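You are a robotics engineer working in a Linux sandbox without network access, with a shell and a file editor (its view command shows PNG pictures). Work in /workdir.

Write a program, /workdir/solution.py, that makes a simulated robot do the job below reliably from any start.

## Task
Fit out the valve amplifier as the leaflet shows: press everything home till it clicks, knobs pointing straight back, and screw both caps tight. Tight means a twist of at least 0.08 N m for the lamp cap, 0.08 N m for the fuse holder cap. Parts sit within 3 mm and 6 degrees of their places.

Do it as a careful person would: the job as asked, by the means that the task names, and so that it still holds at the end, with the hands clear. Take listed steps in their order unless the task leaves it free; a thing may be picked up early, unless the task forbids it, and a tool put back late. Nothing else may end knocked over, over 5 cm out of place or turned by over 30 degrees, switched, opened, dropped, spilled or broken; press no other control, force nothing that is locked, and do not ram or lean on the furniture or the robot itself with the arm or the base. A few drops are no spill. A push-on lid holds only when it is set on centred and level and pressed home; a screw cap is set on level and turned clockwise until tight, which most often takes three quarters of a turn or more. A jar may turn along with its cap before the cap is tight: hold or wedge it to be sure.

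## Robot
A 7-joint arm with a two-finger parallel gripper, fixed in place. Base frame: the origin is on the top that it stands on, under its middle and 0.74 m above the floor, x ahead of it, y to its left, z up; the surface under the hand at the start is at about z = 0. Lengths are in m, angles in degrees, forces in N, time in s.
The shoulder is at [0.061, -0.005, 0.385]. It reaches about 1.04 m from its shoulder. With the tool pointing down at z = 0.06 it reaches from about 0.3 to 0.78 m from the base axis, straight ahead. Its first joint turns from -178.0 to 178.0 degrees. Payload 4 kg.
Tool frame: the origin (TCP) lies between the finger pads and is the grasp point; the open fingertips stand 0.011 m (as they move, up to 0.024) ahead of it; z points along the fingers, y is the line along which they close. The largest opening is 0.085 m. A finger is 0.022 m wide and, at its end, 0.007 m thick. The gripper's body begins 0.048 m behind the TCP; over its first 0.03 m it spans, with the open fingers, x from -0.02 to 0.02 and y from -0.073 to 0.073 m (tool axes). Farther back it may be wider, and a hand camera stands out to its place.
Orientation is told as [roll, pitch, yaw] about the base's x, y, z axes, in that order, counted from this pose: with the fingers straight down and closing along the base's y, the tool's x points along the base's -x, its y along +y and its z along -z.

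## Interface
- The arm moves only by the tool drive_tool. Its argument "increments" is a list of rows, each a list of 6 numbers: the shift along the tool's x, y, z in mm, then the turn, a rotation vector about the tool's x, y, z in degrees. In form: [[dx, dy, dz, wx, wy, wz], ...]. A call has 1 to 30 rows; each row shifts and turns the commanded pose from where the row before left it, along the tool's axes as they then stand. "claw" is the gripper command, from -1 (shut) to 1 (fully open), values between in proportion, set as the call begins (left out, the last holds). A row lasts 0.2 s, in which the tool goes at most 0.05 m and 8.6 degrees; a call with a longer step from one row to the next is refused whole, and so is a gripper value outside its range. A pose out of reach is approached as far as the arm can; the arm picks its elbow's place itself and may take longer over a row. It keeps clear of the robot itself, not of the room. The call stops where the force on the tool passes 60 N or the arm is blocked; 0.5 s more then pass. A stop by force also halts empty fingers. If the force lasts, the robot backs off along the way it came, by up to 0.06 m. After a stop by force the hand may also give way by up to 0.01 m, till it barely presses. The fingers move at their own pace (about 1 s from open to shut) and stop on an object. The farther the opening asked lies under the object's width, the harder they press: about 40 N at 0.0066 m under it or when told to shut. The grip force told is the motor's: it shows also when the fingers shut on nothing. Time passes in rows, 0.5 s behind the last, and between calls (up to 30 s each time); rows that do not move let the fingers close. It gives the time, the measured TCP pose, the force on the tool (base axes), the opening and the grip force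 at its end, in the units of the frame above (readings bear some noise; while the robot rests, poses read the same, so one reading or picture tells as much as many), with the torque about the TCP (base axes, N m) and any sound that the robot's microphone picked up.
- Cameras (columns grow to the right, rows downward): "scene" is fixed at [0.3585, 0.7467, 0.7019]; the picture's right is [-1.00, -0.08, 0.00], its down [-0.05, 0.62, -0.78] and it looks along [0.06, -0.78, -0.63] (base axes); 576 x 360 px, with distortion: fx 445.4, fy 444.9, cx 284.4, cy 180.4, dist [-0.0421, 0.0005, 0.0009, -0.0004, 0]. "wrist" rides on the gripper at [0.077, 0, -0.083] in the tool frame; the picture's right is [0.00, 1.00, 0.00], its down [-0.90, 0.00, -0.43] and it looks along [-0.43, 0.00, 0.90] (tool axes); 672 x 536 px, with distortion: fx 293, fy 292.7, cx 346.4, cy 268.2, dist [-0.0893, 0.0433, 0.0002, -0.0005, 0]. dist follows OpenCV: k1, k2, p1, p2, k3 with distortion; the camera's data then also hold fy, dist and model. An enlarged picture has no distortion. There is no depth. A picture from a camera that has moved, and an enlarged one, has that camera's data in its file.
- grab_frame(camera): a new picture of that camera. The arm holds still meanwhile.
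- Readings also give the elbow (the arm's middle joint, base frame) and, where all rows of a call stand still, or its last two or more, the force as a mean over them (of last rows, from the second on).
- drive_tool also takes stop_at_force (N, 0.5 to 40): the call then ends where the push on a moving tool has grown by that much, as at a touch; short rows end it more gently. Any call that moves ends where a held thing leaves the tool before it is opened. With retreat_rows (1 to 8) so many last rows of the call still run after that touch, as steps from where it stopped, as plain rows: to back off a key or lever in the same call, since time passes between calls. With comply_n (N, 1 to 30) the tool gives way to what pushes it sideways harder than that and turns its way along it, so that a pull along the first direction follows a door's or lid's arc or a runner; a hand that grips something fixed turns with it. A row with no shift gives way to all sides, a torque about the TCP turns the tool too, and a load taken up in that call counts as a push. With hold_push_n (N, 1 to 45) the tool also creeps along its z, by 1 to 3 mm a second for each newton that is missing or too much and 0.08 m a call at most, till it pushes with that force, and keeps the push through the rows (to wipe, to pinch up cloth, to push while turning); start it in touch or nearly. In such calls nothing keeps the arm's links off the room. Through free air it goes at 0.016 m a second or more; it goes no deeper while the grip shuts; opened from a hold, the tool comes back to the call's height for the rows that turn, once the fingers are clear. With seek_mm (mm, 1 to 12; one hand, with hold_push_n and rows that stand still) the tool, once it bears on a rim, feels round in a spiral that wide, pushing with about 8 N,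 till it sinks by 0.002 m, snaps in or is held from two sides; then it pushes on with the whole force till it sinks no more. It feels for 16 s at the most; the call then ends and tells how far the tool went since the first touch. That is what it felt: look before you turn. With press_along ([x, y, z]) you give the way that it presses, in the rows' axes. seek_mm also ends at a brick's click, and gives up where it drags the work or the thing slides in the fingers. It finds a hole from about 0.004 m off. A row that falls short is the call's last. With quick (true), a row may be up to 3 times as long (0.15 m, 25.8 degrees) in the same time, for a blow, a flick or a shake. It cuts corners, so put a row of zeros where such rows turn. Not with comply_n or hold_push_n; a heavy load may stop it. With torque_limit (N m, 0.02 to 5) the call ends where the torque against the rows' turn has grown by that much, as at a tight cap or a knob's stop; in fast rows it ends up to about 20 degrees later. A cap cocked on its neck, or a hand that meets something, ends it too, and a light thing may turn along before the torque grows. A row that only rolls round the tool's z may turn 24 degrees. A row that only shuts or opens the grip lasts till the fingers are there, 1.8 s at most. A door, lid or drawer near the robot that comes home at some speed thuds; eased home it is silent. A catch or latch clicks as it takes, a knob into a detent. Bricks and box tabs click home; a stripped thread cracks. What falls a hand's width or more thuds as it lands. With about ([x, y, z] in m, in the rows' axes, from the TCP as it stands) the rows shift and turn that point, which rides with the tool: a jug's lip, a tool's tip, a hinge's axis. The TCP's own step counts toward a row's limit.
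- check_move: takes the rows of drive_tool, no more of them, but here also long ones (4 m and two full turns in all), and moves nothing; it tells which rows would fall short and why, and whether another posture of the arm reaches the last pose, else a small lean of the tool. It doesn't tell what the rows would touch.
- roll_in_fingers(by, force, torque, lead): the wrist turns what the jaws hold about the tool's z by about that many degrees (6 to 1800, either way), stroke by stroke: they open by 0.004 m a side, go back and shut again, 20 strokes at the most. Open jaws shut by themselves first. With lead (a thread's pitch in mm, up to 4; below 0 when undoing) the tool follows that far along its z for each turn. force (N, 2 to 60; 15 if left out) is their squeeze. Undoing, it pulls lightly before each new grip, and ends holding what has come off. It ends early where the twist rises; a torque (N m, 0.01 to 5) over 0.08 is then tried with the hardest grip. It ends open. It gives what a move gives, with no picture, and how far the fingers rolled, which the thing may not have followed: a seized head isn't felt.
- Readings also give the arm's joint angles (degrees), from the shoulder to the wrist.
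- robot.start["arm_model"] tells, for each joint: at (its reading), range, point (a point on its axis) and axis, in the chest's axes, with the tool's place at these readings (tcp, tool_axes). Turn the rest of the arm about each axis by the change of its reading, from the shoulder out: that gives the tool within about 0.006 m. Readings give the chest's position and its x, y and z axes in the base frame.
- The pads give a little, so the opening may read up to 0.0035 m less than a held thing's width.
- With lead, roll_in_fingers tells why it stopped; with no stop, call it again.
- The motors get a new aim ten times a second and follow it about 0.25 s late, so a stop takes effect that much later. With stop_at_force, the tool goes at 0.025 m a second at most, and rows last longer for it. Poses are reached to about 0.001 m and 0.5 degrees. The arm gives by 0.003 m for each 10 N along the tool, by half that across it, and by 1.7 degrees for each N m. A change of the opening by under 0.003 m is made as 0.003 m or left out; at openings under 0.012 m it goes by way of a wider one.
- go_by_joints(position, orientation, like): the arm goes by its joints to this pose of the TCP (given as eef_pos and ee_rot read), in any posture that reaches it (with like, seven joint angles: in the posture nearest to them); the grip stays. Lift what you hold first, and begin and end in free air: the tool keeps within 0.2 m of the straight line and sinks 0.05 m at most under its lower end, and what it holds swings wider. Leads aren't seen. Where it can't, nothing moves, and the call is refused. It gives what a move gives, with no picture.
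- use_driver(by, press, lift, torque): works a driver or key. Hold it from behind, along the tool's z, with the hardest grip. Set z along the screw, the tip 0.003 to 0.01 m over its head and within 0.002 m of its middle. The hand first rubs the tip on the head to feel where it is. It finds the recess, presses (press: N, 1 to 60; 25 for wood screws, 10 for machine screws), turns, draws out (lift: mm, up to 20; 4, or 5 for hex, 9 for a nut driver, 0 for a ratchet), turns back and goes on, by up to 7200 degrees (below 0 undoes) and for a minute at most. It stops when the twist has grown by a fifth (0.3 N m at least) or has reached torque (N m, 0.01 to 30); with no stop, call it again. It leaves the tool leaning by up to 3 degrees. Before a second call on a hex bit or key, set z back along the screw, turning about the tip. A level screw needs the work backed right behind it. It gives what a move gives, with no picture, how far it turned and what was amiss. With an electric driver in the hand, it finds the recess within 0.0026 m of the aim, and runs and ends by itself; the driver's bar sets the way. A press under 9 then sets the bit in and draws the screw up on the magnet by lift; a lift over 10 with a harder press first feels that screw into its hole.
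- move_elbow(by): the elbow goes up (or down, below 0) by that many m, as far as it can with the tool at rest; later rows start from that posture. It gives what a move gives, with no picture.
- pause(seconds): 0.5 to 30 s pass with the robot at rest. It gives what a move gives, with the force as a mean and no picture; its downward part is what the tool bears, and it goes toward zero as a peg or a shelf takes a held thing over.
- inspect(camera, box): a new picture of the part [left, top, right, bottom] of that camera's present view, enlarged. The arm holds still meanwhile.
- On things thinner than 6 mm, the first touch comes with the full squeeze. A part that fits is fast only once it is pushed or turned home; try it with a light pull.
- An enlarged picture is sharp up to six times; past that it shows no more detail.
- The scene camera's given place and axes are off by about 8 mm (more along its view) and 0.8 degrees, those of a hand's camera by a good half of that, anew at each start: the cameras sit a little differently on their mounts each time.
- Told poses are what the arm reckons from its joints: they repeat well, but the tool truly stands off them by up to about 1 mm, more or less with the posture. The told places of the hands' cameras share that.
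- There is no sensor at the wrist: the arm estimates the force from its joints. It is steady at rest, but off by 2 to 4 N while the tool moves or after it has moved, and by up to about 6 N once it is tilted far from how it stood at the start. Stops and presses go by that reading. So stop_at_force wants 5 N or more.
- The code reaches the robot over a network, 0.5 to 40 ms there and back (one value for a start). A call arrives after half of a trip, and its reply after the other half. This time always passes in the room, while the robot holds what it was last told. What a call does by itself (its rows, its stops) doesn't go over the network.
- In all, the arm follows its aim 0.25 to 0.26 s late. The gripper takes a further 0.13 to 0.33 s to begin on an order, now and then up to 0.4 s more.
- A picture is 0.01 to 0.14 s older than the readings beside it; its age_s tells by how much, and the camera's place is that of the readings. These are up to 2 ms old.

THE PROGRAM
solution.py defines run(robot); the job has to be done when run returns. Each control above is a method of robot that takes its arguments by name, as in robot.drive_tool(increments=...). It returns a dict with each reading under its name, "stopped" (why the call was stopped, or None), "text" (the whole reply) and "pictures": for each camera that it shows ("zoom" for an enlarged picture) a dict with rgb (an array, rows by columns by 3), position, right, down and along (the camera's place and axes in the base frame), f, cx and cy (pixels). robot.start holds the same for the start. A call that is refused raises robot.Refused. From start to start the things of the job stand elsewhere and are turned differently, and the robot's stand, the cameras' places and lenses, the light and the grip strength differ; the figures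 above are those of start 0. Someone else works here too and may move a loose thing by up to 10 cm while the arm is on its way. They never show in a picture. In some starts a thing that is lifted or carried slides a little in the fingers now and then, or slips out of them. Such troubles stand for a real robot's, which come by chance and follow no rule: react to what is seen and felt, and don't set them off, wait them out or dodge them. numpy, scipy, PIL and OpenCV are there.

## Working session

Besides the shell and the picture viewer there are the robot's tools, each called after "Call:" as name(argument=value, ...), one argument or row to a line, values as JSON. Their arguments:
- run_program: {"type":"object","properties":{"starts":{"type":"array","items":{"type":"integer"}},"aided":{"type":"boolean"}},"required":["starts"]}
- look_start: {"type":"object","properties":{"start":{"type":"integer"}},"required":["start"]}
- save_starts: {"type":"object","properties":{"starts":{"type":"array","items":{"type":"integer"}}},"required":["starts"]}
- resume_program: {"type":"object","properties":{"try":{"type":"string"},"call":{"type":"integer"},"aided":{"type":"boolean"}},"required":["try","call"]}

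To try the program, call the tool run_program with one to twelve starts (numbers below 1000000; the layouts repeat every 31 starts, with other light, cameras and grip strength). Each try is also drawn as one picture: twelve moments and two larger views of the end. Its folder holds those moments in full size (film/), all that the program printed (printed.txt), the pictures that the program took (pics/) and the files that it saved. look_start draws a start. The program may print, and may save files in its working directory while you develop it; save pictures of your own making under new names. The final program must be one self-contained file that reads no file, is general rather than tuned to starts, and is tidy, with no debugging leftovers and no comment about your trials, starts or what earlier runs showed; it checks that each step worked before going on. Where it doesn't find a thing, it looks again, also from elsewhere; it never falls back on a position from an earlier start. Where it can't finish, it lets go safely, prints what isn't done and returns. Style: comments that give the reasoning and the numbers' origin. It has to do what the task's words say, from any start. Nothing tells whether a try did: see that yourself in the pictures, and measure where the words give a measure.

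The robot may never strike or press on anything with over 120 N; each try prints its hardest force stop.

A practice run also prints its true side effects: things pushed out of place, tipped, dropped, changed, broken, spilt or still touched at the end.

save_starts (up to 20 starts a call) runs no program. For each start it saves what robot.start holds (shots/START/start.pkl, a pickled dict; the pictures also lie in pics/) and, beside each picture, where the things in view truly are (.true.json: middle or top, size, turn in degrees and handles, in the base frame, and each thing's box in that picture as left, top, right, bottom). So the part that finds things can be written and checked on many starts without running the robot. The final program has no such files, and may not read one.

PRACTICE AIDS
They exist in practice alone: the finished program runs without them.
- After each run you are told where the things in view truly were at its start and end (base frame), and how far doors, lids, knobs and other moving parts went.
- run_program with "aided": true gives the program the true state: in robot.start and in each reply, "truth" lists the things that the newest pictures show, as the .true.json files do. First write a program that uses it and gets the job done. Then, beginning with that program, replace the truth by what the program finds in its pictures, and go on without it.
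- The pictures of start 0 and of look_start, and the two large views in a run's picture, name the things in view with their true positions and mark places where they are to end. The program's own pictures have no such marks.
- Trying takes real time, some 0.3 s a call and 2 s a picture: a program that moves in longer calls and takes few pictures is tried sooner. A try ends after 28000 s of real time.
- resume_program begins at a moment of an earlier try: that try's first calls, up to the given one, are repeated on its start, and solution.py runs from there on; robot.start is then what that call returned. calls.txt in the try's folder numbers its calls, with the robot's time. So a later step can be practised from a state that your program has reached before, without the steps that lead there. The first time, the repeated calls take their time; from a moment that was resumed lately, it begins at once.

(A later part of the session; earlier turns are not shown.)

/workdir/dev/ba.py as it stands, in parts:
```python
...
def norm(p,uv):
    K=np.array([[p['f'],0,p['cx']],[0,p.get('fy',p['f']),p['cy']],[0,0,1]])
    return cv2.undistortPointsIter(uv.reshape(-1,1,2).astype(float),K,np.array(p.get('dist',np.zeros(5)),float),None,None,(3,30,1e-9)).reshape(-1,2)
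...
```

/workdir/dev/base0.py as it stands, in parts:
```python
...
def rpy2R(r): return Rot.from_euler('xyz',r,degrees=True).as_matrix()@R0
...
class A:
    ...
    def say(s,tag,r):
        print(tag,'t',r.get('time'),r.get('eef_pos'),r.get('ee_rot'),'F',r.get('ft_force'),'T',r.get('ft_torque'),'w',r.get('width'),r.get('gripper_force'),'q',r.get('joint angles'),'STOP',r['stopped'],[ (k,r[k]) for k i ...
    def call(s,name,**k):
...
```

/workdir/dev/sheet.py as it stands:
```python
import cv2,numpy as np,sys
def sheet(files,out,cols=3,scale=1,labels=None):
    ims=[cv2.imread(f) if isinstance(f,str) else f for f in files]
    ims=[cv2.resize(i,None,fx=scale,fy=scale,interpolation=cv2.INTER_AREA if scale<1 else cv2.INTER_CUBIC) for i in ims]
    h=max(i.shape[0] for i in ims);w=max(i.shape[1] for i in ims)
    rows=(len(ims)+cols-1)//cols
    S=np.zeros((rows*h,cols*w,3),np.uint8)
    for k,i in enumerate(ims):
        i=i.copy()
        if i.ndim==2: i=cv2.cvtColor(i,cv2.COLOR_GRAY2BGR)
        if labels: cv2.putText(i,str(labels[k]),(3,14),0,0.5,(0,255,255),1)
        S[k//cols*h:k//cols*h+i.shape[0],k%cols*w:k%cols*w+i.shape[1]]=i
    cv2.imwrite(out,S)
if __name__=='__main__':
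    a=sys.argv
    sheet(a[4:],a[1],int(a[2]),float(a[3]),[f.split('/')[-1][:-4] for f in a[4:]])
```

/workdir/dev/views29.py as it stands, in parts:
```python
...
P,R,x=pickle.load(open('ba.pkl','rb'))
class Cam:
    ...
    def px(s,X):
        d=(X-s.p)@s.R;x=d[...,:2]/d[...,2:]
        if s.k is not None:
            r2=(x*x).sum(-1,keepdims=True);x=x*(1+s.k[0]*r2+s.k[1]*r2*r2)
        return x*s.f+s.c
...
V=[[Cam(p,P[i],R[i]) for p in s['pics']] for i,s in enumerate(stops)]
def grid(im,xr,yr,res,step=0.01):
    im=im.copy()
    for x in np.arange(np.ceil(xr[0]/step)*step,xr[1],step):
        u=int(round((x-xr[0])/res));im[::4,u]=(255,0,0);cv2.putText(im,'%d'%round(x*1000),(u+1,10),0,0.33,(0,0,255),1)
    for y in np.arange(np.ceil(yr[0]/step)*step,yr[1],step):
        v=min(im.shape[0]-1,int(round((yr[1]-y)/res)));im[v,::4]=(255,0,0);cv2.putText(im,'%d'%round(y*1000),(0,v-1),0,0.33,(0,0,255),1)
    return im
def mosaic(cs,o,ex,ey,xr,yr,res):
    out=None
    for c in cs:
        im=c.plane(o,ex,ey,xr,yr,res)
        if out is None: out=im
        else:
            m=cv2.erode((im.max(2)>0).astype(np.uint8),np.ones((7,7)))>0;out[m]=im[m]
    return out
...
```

```bash
cd /workdir
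cd dev; cat > prof.py <<'E'
from views29 import *
from scipy.ndimage import map_coordinates as mc
from scipy.optimize import minimize
from sheet import sheet
def prep(c):
    if not hasattr(c,'g'):
        f=cv2.GaussianBlur(np.sqrt(c.im.astype(np.float32)),(0,0),0.7)
        gx=cv2.Sobel(f,-1,1,0)/8;gy=cv2.Sobel(f,-1,0,1)/8
        c.g=np.dstack([(gx*gx).sum(2),(gx*gy).sum(2),(gy*gy).sum(2)])
    return c.g
def score(cs,x,y,r,z,n=48):
    a=np.arange(n)*2*np.pi/n;S=0
    X=np.stack(np.broadcast_arrays(x+r[...,None]*np.cos(a),y+r[...,None]*np.sin(a),z[...,None]+0*a),-1)
    T=np.c_[-np.sin(a),np.cos(a),0*a]
    for c in cs:
        p=c.px(X);t=c.px(X+T*1e-5)-p;t/=np.linalg.norm(t,axis=-1,keepdims=True)+1e-12
        m=p.reshape(-1,n,2).astype(np.float32);g=cv2.remap(prep(c),m[...,0],m[...,1],cv2.INTER_LINEAR).reshape(p.shape[:-1]+(3,))
        e=g[...,0]*t[...,1]**2-2*g[...,1]*t[...,0]*t[...,1]+g[...,2]*t[...,0]**2
        e=np.maximum(0,3*e-2*(g[...,0]+g[...,2]));S=S+np.log1p(np.sqrt(e)/0.15).mean(-1)
    return S/len(cs)
def seeing(cams,P,m=30,dmax=0.36):
    out=[]
    for c in cams:
        u,v=c.px(np.array(P));d=(np.array(P)-c.p)@c.R[:,2]
        if m<u<672-m and m<v<536-m and 0<d<dmax: out.append(c)
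    return out
def profile(cams,name,x,y,z0,z1,rm,res=0.0002):
    cs=seeing(cams,[x,y,(z0+z1)/2])
    r,z=np.meshgrid(np.arange(0.001,rm,res),np.arange(z1,z0,-res))
    for it in range(2):
        S=score(cs,x,y,r,z);k=np.argsort(-S.ravel())[:60]
        x,y=minimize(lambda q:-score(cs,q[0]/1e3,q[1]/1e3,r.ravel()[k],z.ravel()[k]).mean(),[x*1e3,y*1e3],method='Nelder-Mead',options=dict(xatol=.01,initial_simplex=np.array([[0,0],[.5,0],[0,.5]])+[x*1e3,y*1e3])).x/1e3
    S=score(cs,x,y,r,z).astype(np.float32);pk=(S==cv2.dilate(S,np.ones((9,5))))&(S>0.45*S.max())
    o=np.argsort(-S[pk])[:9]
    print(name,len(cs),'at %.1f %.1f'%(x*1e3,y*1e3),' '.join('(r%.1f z%.1f %.1f)'%(a*1e3,b*1e3,c) for a,b,c in zip(r[pk][o],z[pk][o],S[pk][o])))
    im=cv2.applyColorMap(cv2.resize((S/S.max()*255).astype(np.uint8),None,fx=2,fy=2),cv2.COLORMAP_INFERNO)
    return grid(im,(0.001,rm),(z0,z1),res/2,0.005)
if __name__=='__main__':
    Z=[c for v in V for c in v[1:]]
    ch=lambda x,y:(0.2803+y/1e3,0.2106-x/1e3)
    L=[('pre',*ch(-95,-2),.048,.08,.02),('pow',*ch(25,-2),.048,.08,.023),('rect',*ch(150,-2),.048,.08,.023),('shaft',*ch(-67,-68),.048,.08,.01),('shaft',*ch(65,-68),.048,.08,.01),('lamp',*ch(115,-68),.048,.085,.015),('fuse',*ch(162,-68),.048,.09,.015),('can',*ch(-60,68),.048,.11,.02),
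     ('knob',.298,-.1085,.005,.035,.014),('knob',.255,-.1205,.005,.035,.014),('lampcap',.21,-.0445,.005,.045,.015),('fusecap',.21,-.0925,.005,.04,.015),('fuse',.208,-.1445,.005,.045,.008),('bulb',.208,-.180,.005,.045,.009),('shield',.348,-.1795,.005,.075,.018),
     ('pre',.238,.5225,.01,.075,.014),('pow',.3,.5225,.01,.095,.02),('rect',.3,.4625,.01,.105,.02)]
    sheet([profile(Z,*l) for l in L[:14]],'../view/a.png',7,1,[l[0] for l in L[:14]])
    sheet([profile(Z,*l) for l in L[14:]],'../view/b.png',7,1,[l[0] for l in L[14:]])
E
python3 prof.py
```

```text
pre 7 at 278.4 305.6 (r11.8 z69.6 2.6) (r7.0 z58.6 2.5) (r6.8 z53.0 2.3) (r16.4 z51.4 1.6) (r10.6 z62.8 1.4) (r10.8 z60.6 1.4) (r12.6 z52.4 1.3) (r13.0 z54.2 1.3)
pow 8 at 278.5 185.7 (r10.4 z62.4 3.2) (r10.4 z52.8 2.3) (r16.0 z64.0 2.2) (r11.8 z64.4 2.0)
rect 5 at 278.5 60.8 (r10.4 z62.4 3.3) (r16.0 z64.0 2.6) (r11.8 z64.2 2.3) (r20.0 z51.6 1.6) (r10.4 z52.6 1.6)
shaft 5 at 212.4 277.6 (r3.0 z63.2 1.9) (r3.2 z54.8 1.8) (r6.4 z52.6 1.6) (r1.8 z64.6 1.6) (r6.0 z54.6 1.5) (r2.2 z57.4 1.0) (r1.0 z61.2 0.9)
shaft 6 at 212.4 145.6 (r3.0 z63.2 2.0) (r1.8 z64.4 1.7) (r3.0 z54.4 1.7) (r6.0 z54.4 1.4) (r6.4 z52.4 1.4) (r4.4 z59.4 1.2)
lamp 4 at 212.6 95.7 (r5.2 z64.4 2.7) (r6.0 z65.6 2.6) (r11.0 z57.6 2.5) (r8.0 z65.6 2.4) (r8.0 z57.8 1.5) (r4.8 z58.2 1.5) (r8.4 z60.0 1.5) (r4.2 z59.8 1.5) (r10.0 z62.0 1.4)
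fuse 5 at 212.5 48.8 (r3.6 z74.2 2.7) (r10.4 z67.6 2.4) (r7.0 z75.4 2.3) (r4.8 z75.6 2.0) (r10.4 z51.4 1.8) (r5.6 z77.2 1.7) (r7.0 z67.4 1.3)
can 3 at 348.0 268.6 (r16.4 z101.2 2.1)
knob 3 at 298.5 -108.3 (r10.2 z24.2 2.2) (r12.2 z7.6 2.0) (r12.2 z12.4 1.3) (r1.2 z14.4 1.2) (r10.6 z10.4 1.2) (r7.8 z7.0 1.1) (r6.8 z5.2 1.0) (r1.4 z25.4 1.0) (r8.6 z5.4 1.0)
knob 5 at 255.5 -120.2 (r12.2 z7.8 2.2) (r10.2 z24.2 2.1) (r9.4 z25.6 1.8) (r12.0 z11.4 1.7) (r10.4 z5.2 1.3) (r10.8 z13.0 1.2) (r1.4 z25.2 1.1) (r9.4 z8.4 1.1) (r1.4 z15.8 1.0)
lampcap 5 at 210.4 -44.4 (r11.2 z29.4 2.3) (r10.2 z31.8 2.2)
fusecap 4 at 210.3 -92.4 (r10.2 z27.2 2.1) (r10.6 z7.6 1.5)
fuse 2 at 208.0 -144.3 (r3.2 z36.8 2.2) (r3.8 z17.6 2.0) (r2.6 z38.6 1.9) (r2.8 z17.4 1.8) (r2.8 z15.2 1.7) (r2.8 z14.2 1.7) (r6.0 z27.6 1.1)
bulb 2 at 208.0 -184.6 (r5.4 z17.6 2.2) (r4.6 z19.6 1.9) (r6.4 z24.0 1.7) (r4.4 z15.0 1.6) (r4.2 z31.8 1.5) (r1.0 z26.0 1.2) (r1.0 z19.6 1.1)
shield 2 at 348.7 -179.5 (r6.0 z68.4 3.8) (r14.2 z68.4 3.0)
pre 6 at 238.2 522.0 (r9.2 z27.6 1.6) (r10.2 z54.8 1.5) (r6.0 z29.0 1.5) (r8.8 z62.0 1.3) (r8.0 z57.8 1.3) (r9.4 z50.6 1.2) (r9.4 z49.4 1.2) (r10.0 z60.0 1.2) (r10.0 z58.8 1.2)Traceback (most recent call last):
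  File "/workdir/dev/prof.py", line 45, in <module>
    sheet([profile(Z,*l) for l in L[14:]],'../view/b.png',7,1,[l[0] for l in L[14:]])
           ~~~~~~~^^^^^^
  File "/workdir/dev/prof.py", line 31, in profile
    S=score(cs,x,y,r,z);k=np.argsort(-S.ravel())[:60]
  File "/workdir/dev/prof.py", line 17, in score
    m=p.reshape(-1,n,2).astype(np.float32);g=cv2.remap(prep(c),m[...,0],m[...,1],cv2.INTER_LINEAR).reshape(p.shape[:-1]+(3,))
                                             ~~~~~~~~~^^^^^^^^^^^^^^^^^^^^^^^^^^^^^^^^^^^^^^^^^^^^
cv2.error: OpenCV(4.12.0) /io/opencv/modules/imgproc/src/imgwarp.cpp:1713: error: (-215:Assertion failed) dst.cols < SHRT_MAX && dst.rows < SHRT_MAX && src.cols < SHRT_MAX && src.rows < SHRT_MAX in function 'remap'
```

View /workdir/view/a.png

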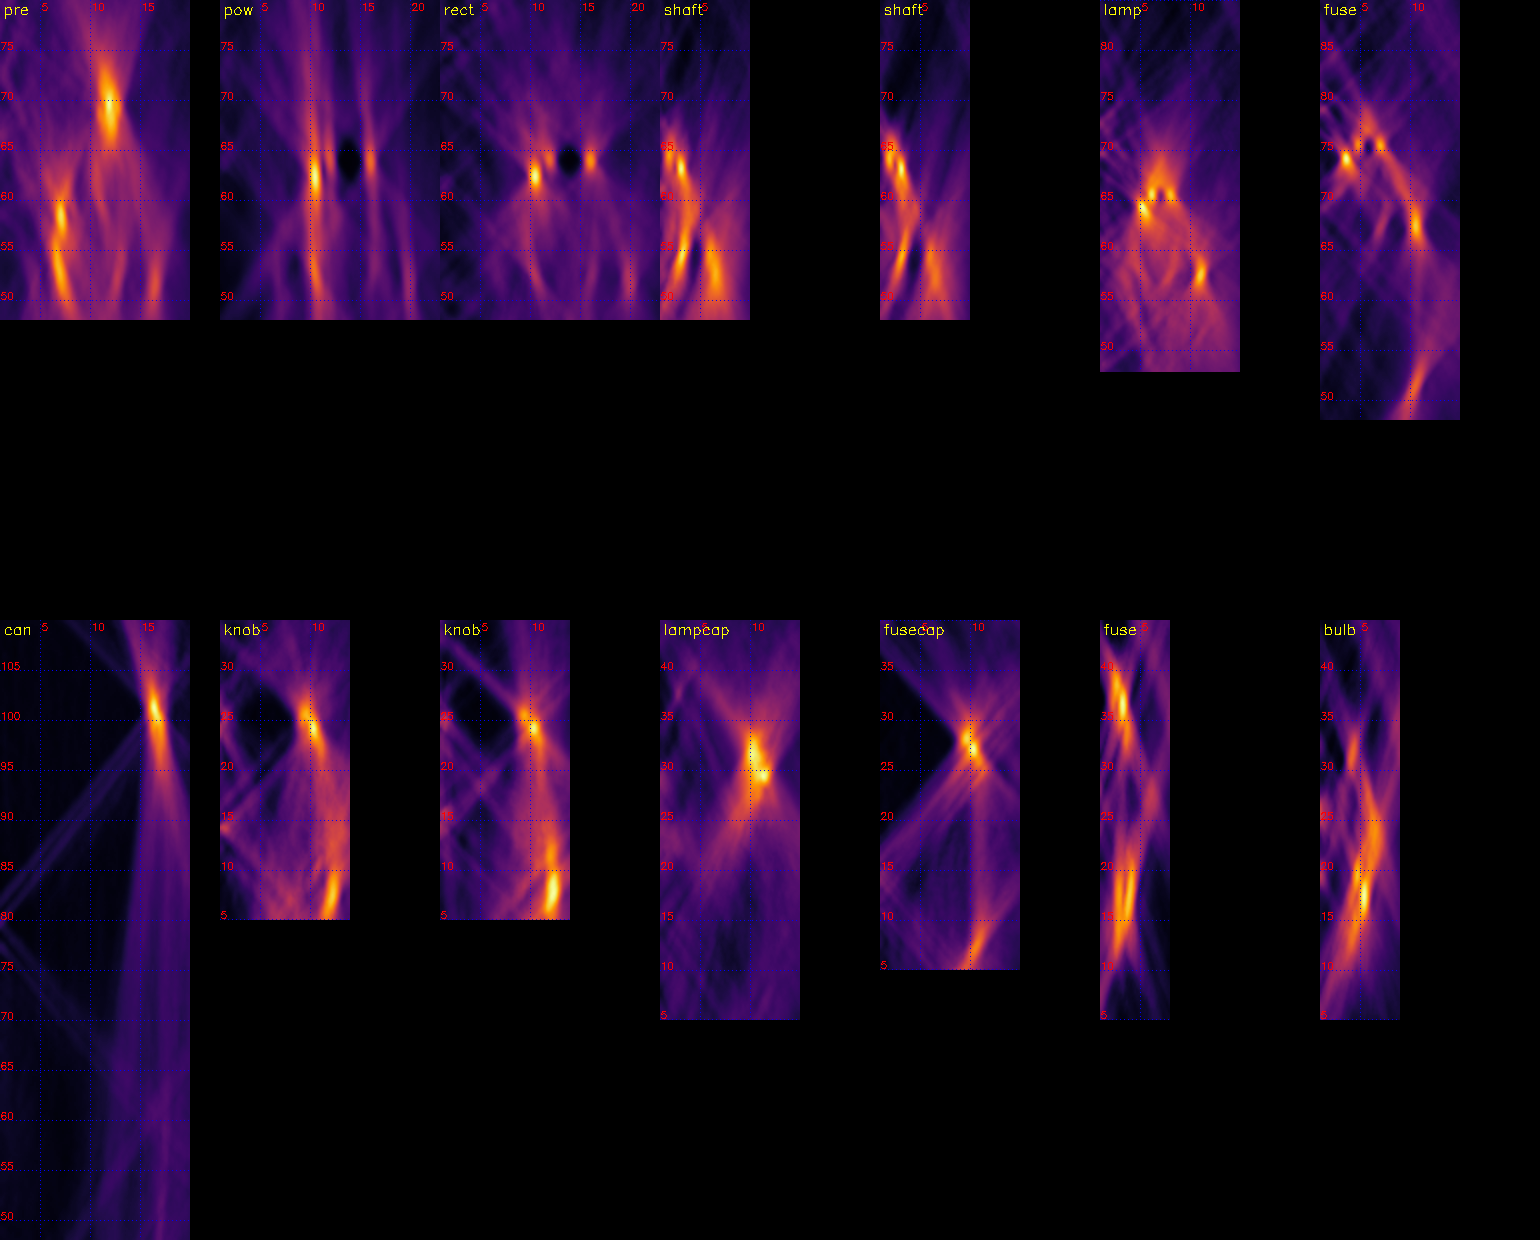

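```bash
cd /workdir
mkdir -p src; cat > src/10_geometry.py <<'E'
import itertools
from dataclasses import dataclass, field

import cv2
import numpy as np
from scipy.spatial.transform import Rotation

MM = 1e-3
X, Y, UP = np.eye(3)
POINTING_DOWN = np.diag([-1.0, 1.0, -1.0])  # the tool's axes at roll = pitch = yaw = 0


class Trouble(Exception):
    """A step did not work out; the caller may look again and retry."""


# --------------------------------------------------------------------------------------
# Geometry. Lengths are in m and angles in degrees, save in tables marked as mm.
# --------------------------------------------------------------------------------------

def norm(v):
    return np.linalg.norm(v, axis=-1)


def unit(v):
    v = np.asarray(v, float)
    return v / np.maximum(norm(v), 1e-12)[..., None]


def dot(a, b):
    return np.einsum("...i,...i->...", a, b)


def apply(rot, v):
    return np.einsum("...ij,...j->...i", rot, v)


def turn(rotvec):
    """Rotation matrices for rotation vectors, in any array shape."""
    rotvec = np.array(rotvec, float)
    flat = Rotation.from_rotvec(rotvec.reshape(-1, 3), degrees=True).as_matrix()
    return flat.reshape(rotvec.shape + (3,))


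def about(axis, angle):
    return turn(np.asarray(angle, float)[..., None] * axis)


def rotvec_of(rot):
    return Rotation.from_matrix(rot).as_rotvec(degrees=True)


def heading(angle):
    a = np.radians(angle)
    return np.stack([np.cos(a), np.sin(a), 0 * a], -1)


def bearing(v):
    v = np.asarray(v)
    return np.degrees(np.arctan2(v[..., 1], v[..., 0]))


def wrap(angle):
    return (angle + 180) % 360 - 180


def angle_between(a, b):
    return np.degrees(np.arccos(np.clip(dot(unit(a), unit(b)), -1, 1)))


def frame_along(axis):
    """Axes whose z is `axis`; x and y stay as near the base's as a plain tilt leaves them."""
    side = np.cross(UP, axis)
    side = np.where(norm(side)[..., None] < 1e-9, X, side)
    return turn(unit(side) * angle_between(UP, axis)[..., None])


def grid(*axes):
    """All combinations of the given values, one flat array for each argument."""
    return [a.ravel() for a in np.meshgrid(*[np.asarray(a, float) for a in axes], indexing="ij")]


class Pose:
    """A place and its axes, or an array of them."""

    def __init__(self, pos=(0, 0, 0), rot=np.eye(3)):
        pos, rot = np.asarray(pos, float), np.asarray(rot, float)
        shape = np.broadcast_shapes(pos.shape[:-1], rot.shape[:-2])
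        self.pos = np.broadcast_to(pos, shape + (3,))
        self.rot = np.broadcast_to(rot, shape + (3, 3))

    def __matmul__(self, other):
        return Pose(self.pos + apply(self.rot, other.pos), self.rot @ other.rot)

    def __getitem__(self, index):
        return Pose(self.pos[index], self.rot[index])

    def __len__(self):
        return len(self.pos)

    @property
    def axis(self):
        return self.rot[..., 2]

    @property
    def yaw(self):
        return bearing(self.rot[..., 0])

    def inverse(self):
        back = np.swapaxes(self.rot, -1, -2)
        return Pose(-apply(back, self.pos), back)

    def shifted(self, by):
        return Pose(self.pos + by, self.rot)

    def turned(self, rot, pivot):
        return Pose(pivot + apply(rot, self.pos - pivot), rot @ self.rot)

    def place(self, points):
        """Points given in these axes, in the outer ones (for an array of poses: pose by point)."""
        points = np.asarray(points, float)
        pos = self.pos if points.ndim == 1 else self.pos[..., None, :]
        return points @ np.swapaxes(self.rot, -1, -2) + pos

    def local(self, points):
        return (points - self.pos) @ self.rot

    def toward(self, other, share):
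        """Poses at these shares of the straight way to another pose."""
        share = np.asarray(share, float)[..., None]
        return Pose(self.pos + share * (other.pos - self.pos),
                    self.rot @ turn(share * rotvec_of(self.rot.T @ other.rot)))


def level_pose(x, y, z, yaw):
    return Pose(np.stack(np.broadcast_arrays(x, y, z), -1), about(UP, yaw))


E
cat > src/20_robot.py <<'E'
# --------------------------------------------------------------------------------------
# The arm's links and the hand's shape
# --------------------------------------------------------------------------------------

# Link lengths follow from the joint axes in robot.start["arm_model"]. The two sideways
# offsets of the upper arm cancel to within 1 mm while the elbow is up, so they are left out.
SHOULDER = np.array([0.060, 0.0, 0.385])
UPPER_ARM, FOREARM, WRIST_TO_TCP = 0.4208, 0.3143, 0.3098
JOINT_LIMIT = np.array([175, 126, 175, 145, 175, 117, 175])
# Room kept to each limit. The elbow's is small: it is what bounds the reach near the base.
JOINT_SPARE = np.array([10, 8, 10, 1.5, 15, 6, 10])


def tool_pose(q):
    """The tool's pose at these joint angles."""
    q = np.moveaxis(np.asarray(q, float), -1, 0)
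    upper = about(UP, q[0]) @ about(Y, q[1]) @ about(UP, -q[2])
    fore = upper @ about(Y, q[3])
    rot = fore @ about(UP, -q[4]) @ about(Y, q[5]) @ about(UP, 180 - q[6])
    return Pose(SHOULDER + UPPER_ARM * upper[..., 2] + FOREARM * fore[..., 2]
                + WRIST_TO_TCP * rot[..., 2], rot)


def joint_angles(tool, swivel=0.0):
    """Joint angles for tool poses, with joint 3 at `swivel`, and the least room (degrees) that
    is left to the limits: below 0 the pose is out of reach."""
    wrist = tool.pos - WRIST_TO_TCP * tool.axis - SHOULDER
    bend = (dot(wrist, wrist) - UPPER_ARM ** 2 - FOREARM ** 2) / (2 * UPPER_ARM * FOREARM)
    q4 = np.arccos(np.clip(bend, -1, 1))
    q3 = np.radians(swivel) + 0 * q4
    ahead, aside = FOREARM * np.sin(q4) * np.cos(q3), -FOREARM * np.sin(q4) * np.sin(q3)
    out_squared = dot(wrist[..., :2], wrist[..., :2]) - aside ** 2
    out = np.sqrt(np.maximum(out_squared, 0))
    q1 = np.arctan2(wrist[..., 1], wrist[..., 0]) - np.arctan2(aside, out)
    q2 = np.arctan2(out, wrist[..., 2]) - np.arctan2(ahead, UPPER_ARM + FOREARM * np.cos(q4))
    q1, q2, q3, q4 = np.degrees([q1, q2, q3, q4])
    fore = about(UP, q1) @ about(Y, q2) @ about(UP, -q3) @ about(Y, q4)
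    m = np.swapaxes(fore, -1, -2) @ tool.rot
    q5, q6 = -bearing(m[..., 2]), angle_between(m[..., 2], UP)
    q7 = 180 - np.degrees(np.arctan2(m[..., 2, 1], -m[..., 2, 0]))
    q = wrap(np.stack([q1, q2, q3, q4, q5, q6, q7], -1))
    room = (JOINT_LIMIT - JOINT_SPARE - np.abs(q)).min(-1)
    # Stay off the stretched elbow and off the straight wrist, where small moves need fast joints.
    room = np.minimum(room, np.minimum(q4 - 15, q6 - 12))
    return q, np.where(out_squared > 0, room, -90)


def tip_reach(width):
    """How far the fingertips stand ahead of the TCP: they swing on links 57.5 mm long, which
    gives the 11 mm (open) to 24 mm (nearly shut) that the robot's description names."""
    return np.sqrt(0.0575 ** 2 - (width / 2 - 0.0057) ** 2) - 0.033


def hand_blocks(width):
    """The hand as convex blocks: (corners in the tool's frame, spacing of test points).
    Sizes in mm, from the robot's description and from pictures of the hand."""
    gap, tip = width / 2 / MM, tip_reach(width) / MM
    swing = np.arcsin(37 / 57.5) - np.arcsin((gap - 5.7) / 57.5)
    knuckle_y, knuckle_z = 30.6 + 31.8 * np.cos(swing - 0.13), -83.5 + 31.8 * np.sin(swing - 0.13)
    finger = [  # two cross-sections each: (half width in x, least y, greatest y, z); spacing
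        ((11, gap, gap + 7, tip), (11, gap, gap + 8, tip - 16), 3.7),
        ((11, gap, gap + 8, tip - 16), (11, gap, gap + 10, tip - 34), 6),
        ((14, gap, gap + 13, tip - 34), (14, gap + 2, gap + 31, tip - 48), 8),
        ((20, gap + 1, gap + 14, tip - 41), (20, 6, 22, -78), 11),
        ((14, gap + 18, gap + 31, tip - 48), (14, knuckle_y - 7, knuckle_y + 9, knuckle_z - 6), 11)]
    blocks = []
    for (near, far, spacing), side in itertools.product(finger, (1, -1)):
        blocks.append(([(x * half, side * y, z) for half, low, high, z in (near, far)
                        for y in (low, high) for x in (-1, 1)], spacing))
    for (xs, ys, zs), spacing in [
            (((-20, 20), (-42, 42), (-62, -90)), 13),     # palm
            (((-38, 38), (-40, 40), (-90, -140)), 16),    # the gripper's round base
            (((-54, -36), (-16, 16), (-84, -120)), 12),   # plug opposite the camera
            (((36, 66), (-8, 8), (-88, -118)), 14),       # camera's bracket
            (((62, 99), (-15, 15), (-76, -113)), 12),     # camera
            (((36, 76), (-47, 47), (-140, -182)), 20)]:   # housing on the wrist
        blocks.append(([(x, y, z) for z in zs for y in ys for x in xs], spacing))
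    return [(np.array(corners, float) * MM, spacing * MM) for corners, spacing in blocks]


def hand_points(width):
    """Balls (x, y, z, radius) that cover the hand and the wrist, for tests of clearance.
    Coarser blocks get larger balls, so that nothing slips through between them."""
    balls = []
    for corners, spacing in hand_blocks(width):
        cube = corners.reshape(2, 2, 2, 3)
        counts = [int(np.ceil(norm(np.diff(cube, axis=k)).max() / spacing)) + 1 for k in range(3)]
        shares = np.stack(grid(*[np.linspace(0, 1, n) for n in counts]), -1)
        shares = shares[((shares == 0) | (shares == 1)).any(1)]
        weights = [np.stack([1 - s, s], -1) for s in shares.T]
        points = np.einsum("na,nb,nc,abcd->nd", *weights, cube)
        balls.append(np.c_[points, np.full(len(points), max(0, spacing - 4 * MM) / 4)])
    balls.append([(0, 0, -z, 0.048) for z in np.arange(0.16, 0.28, 0.025)])
    balls.append([(0, 0, -WRIST_TO_TCP, 0.075)])
    return np.vstack(balls)


# --------------------------------------------------------------------------------------
# Pictures
# --------------------------------------------------------------------------------------

# The wrist camera as it is told, in the tool's frame (columns: right, down, along).
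CAMERA_MOUNT = Pose([0.077, 0, -0.083], about(Y, -25.47) @ about(UP, 90))


def sample(image, px):
    """Bilinear samples of an image at pixel places of any array shape; 0 outside it."""
    flat = px.reshape(-1, 2).astype(np.float32)
    padded = np.zeros((-(-max(len(flat), 1) // 1024) * 1024, 2), np.float32)
    padded[:len(flat)] = flat
    values = cv2.remap(image, padded.reshape(-1, 1024, 2), None, cv2.INTER_LINEAR)
    return values.reshape(len(padded), -1)[:len(flat)].reshape(px.shape[:-1] + image.shape[2:])


class Picture:
    """A picture from the wrist camera. `mount_error` takes the told pose to the true one."""

    def __init__(self, data, mount_error, width):
        self.rgb = np.asarray(data["rgb"])
        axes = np.stack([data["right"], data["down"], data["along"]], -1)
        self.told = Pose(data["position"], Rotation.from_matrix(axes).as_matrix())
        self.tool = self.told @ CAMERA_MOUNT.inverse()
        self.pose = self.told @ mount_error
        self.focal = np.array([data["f"], data.get("fy", data["f"])])
        self.centre = np.array([data["cx"], data["cy"]]) - 0.5  # told from the pixels' corners
        self.dist = np.array(data.get("dist", np.zeros(5)), float)
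        self.size = np.array(self.rgb.shape[1::-1])
        self.open = np.full(self.rgb.shape[:2], 1, np.float32)  # 0 where the hand is in the way
        for corners, _ in hand_blocks(width)[:11]:
            self.hide(self.tool.place(corners), 4 * MM)
        # The square root evens out edges in shade and in glare.
        self.tone = cv2.GaussianBlur(np.sqrt(self.rgb.astype(np.float32)), (0, 0), 0.7)
        dx, dy = (cv2.Sobel(self.tone, -1, *order, scale=1 / 8) for order in ((1, 0), (0, 1)))
        self.tensor = np.dstack([dot(dx, dx), dot(dx, dy), dot(dy, dy)])
        self.grain = max(float(np.median(np.sqrt(self.tensor[..., 0] + self.tensor[..., 2]))), 0.03)

    def project(self, points, pose=None):
        local = (pose or self.pose).local(points)
        xy = np.clip(local[..., :2] / np.maximum(local[..., 2:], 1e-3), -3, 3)
        if self.dist.any():
            k1, k2, p1, p2 = self.dist[:4]
            r2 = np.minimum(dot(xy, xy), 3)[..., None]
            xy = xy * (1 + k1 * r2 + k2 * r2 ** 2 + 2 * (xy @ [p2, p1])[..., None]) + r2 * [p2, p1]
        return xy * self.focal + self.centre

    def pixel_size(self, point):
        return self.pose.local(point)[..., 2] / self.focal[0]

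    def hide(self, points, margin):
        """Leaves out of later measurements what a convex body with these corners covers."""
        points = (points[:, None] + margin * np.vstack([np.eye(3), -np.eye(3)])).reshape(-1, 3)
        px = self.project(points[self.pose.local(points)[:, 2] > 5 * MM])
        if len(px) > 2:
            cv2.fillConvexPoly(self.open, cv2.convexHull(px.round().astype(np.int32)), 0)

    def shows(self, px):
        inside = ((px > 3) & (px < self.size - 4)).all(-1)
        return inside & (sample(self.open, px) > 0.99)


E
cat > build.sh <<'E'
#!/bin/bash
cd /workdir; cat src/*.py > dev/sol.py; cat src/*.py "$@" > solution.py
E
chmod +x build.sh; ./build.sh; cd dev; cat > t.py <<'E'
from sol import *
import pickle,glob
from sheet import sheet
from base0 import rpy2R
print(CAMERA_MOUNT.rot.round(3),len(hand_points(0.03)))
log=pickle.load(open('../runs/005_start29/log.pkl','rb'))
for k,l,r in log[:60:9]:
    T=Pose(l['eef_pos'],rpy2R(l['ee_rot']));q=np.array(l['joint angles']);print((joint_angles(T,q[2])[0]-q).round(1),joint_angles(T,q[2])[1].round(1),(tool_pose(q).pos-T.pos).round(4))
E=Pose(np.array([3.5,.45,1.2])*MM,turn([.25,.095,.124]))
def draw(P,T,w):
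    im=P.rgb[...,::-1].copy();im=cv2.convertScaleAbs(np.sqrt(im/255.)*255)
    for c,_ in hand_blocks(w):
        for i in range(8):
            for b in (1,2,4):
                if not i&b:
                    X_=T.place(np.linspace(c[i],c[i|b],8))
                    if P.pose.local(X_)[:,2].min()>0.02: cv2.polylines(im,[(P.project(X_)*16).astype(np.int32)],False,(0,0,255),1,cv2.LINE_AA,4)
    return im
ims=[]
for k,l,r in log[60::3]:
    P=Picture(r['pictures']['wrist'],E,l['width']);ims.append(draw(P,P.tool,l['width']))
log=pickle.load(open('../runs/004_start28/log.pkl','rb'))
for k,l,r in log[1:4]:
    P=Picture(r['pictures']['zoom'],Pose(),0.085);ims.append(cv2.resize(draw(P,Pose(l['eef_pos'],rpy2R(l['ee_rot'])),l['width'])[50:,120:400],None,fx=1.7,fy=1.7))
sheet(ims,'../view/a.png',3,0.9)
E
python3 t.py
```

```text
[[ 0.    -0.903 -0.43 ]
 [ 1.     0.     0.   ]
 [ 0.    -0.43   0.903]] 1376
[ 0.2 -0.2  0.   0.2 -0.1 -0.1 -0.1] 18.8 [ 0.0018 -0.0005 -0.001 ]
[ 0.1 -0.7  0.   0.5 -0.3  0.  -0.1] 17.2 [ 0.0037  0.0003 -0.0026]
[ 0.2  0.2  0.  -0.2 -0.2  0.  -0.1] 5.3 [-0.0009 -0.0021  0.0002]
[ 0.2  1.   0.  -0.9 -0.7  0.1  0.3] 14.8 [-0.005  -0.004   0.0022]
[ 0.4  0.8  0.  -0.6 -1.4 -0.   0.9] -0.8 [-0.005  -0.0007  0.002 ]
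[-1.6 -2.7  0.   1.5 -2.3 -1.   0.6] 12.7 [ 0.0112  0.0029 -0.013 ]
[-0.7 -1.4  0.   1.3 -0.8  0.2 -0.1] 30.4 [-0.0006  0.0062 -0.0098]
```

View /workdir/view/a.png

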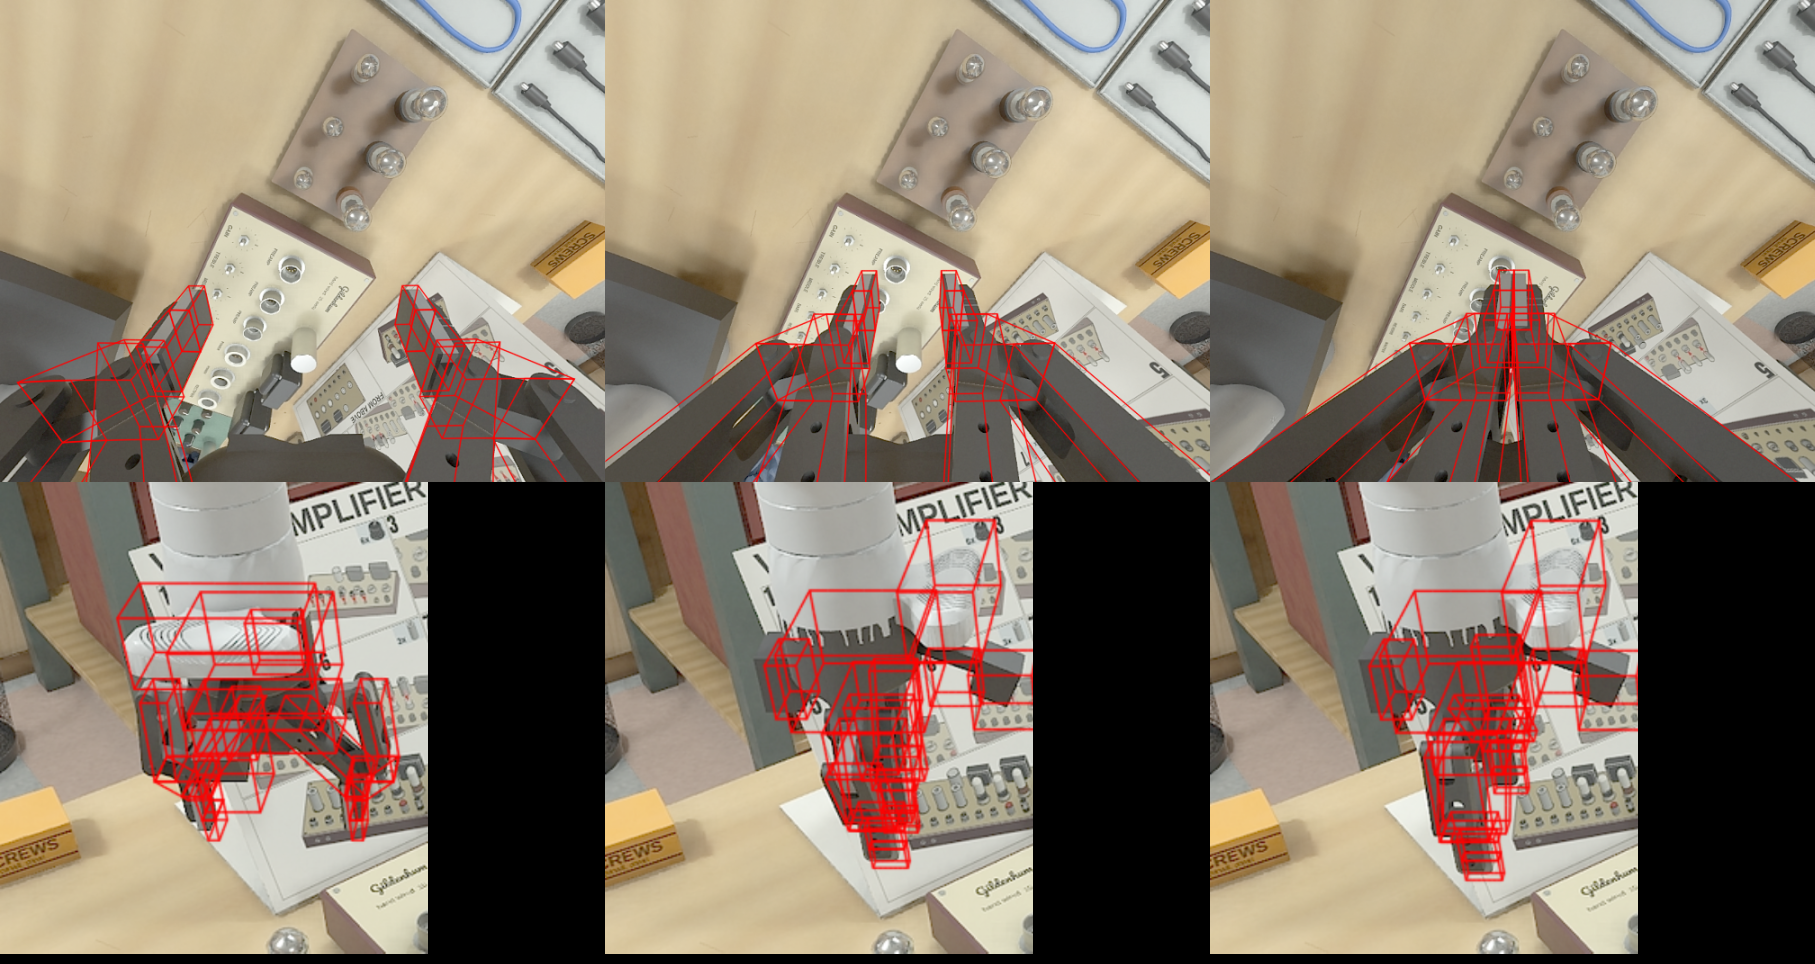

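```bash
cd /workdir/dev; cat > t.py <<'E'
from views29 import *
from sheet import sheet
def m(cs,z,xr,yr,res,step,o=(0.2803,0.2106)):
    return grid(mosaic(cs,[*o,z],[0,-1,0],[1,0,0],xr,yr,res),xr,yr,res,step)
a=m([V[15][0],V[15][1],V[15][2]],0.0076,(0.21,0.44),(-0.11,0.11),0.00036,0.02)
b=m([V[16][0],V[16][1],V[16][2]],0.0196,(-0.42,-0.19),(-0.11,0.11),0.00036,0.02)
c=m([V[3][0]],0.1136,(-0.1,0.2),(-0.25,0.12),0.0006,0.02)
d=m([V[3][0],V[2][0]],0.0996,(0.0,0.35),(-0.35,0.02),0.0006,0.02)
log=pickle.load(open('../runs/006_start26/log.pkl','rb'))
p=log[0][2]['pictures']['wrist'];p['rgb']=cv2.imdecode(p['png'],1);C=Cam(p,p['position'],axes(p))
e=m([C],0,(-0.7,0.7),(-0.35,0.55),0.0015,0.1)
f=m([C],0.265,(-0.3,0.3),(0.0,0.45),0.001,0.05)
sheet([a,b,c],'../view/a.png',3,1);sheet([d,e,f],'../view/b.png',3,0.75)
E
python3 t.py; python3 -c "
import cv2,numpy as np
a=cv2.imread('../view/a.png');b=cv2.imread('../view/b.png');b=cv2.resize(b,None,fx=a.shape[1]/b.shape[1],fy=a.shape[1]/b.shape[1]);cv2.imwrite('../view/a.png',np.vstack([a,b]))"
```

```text
(no output)
```

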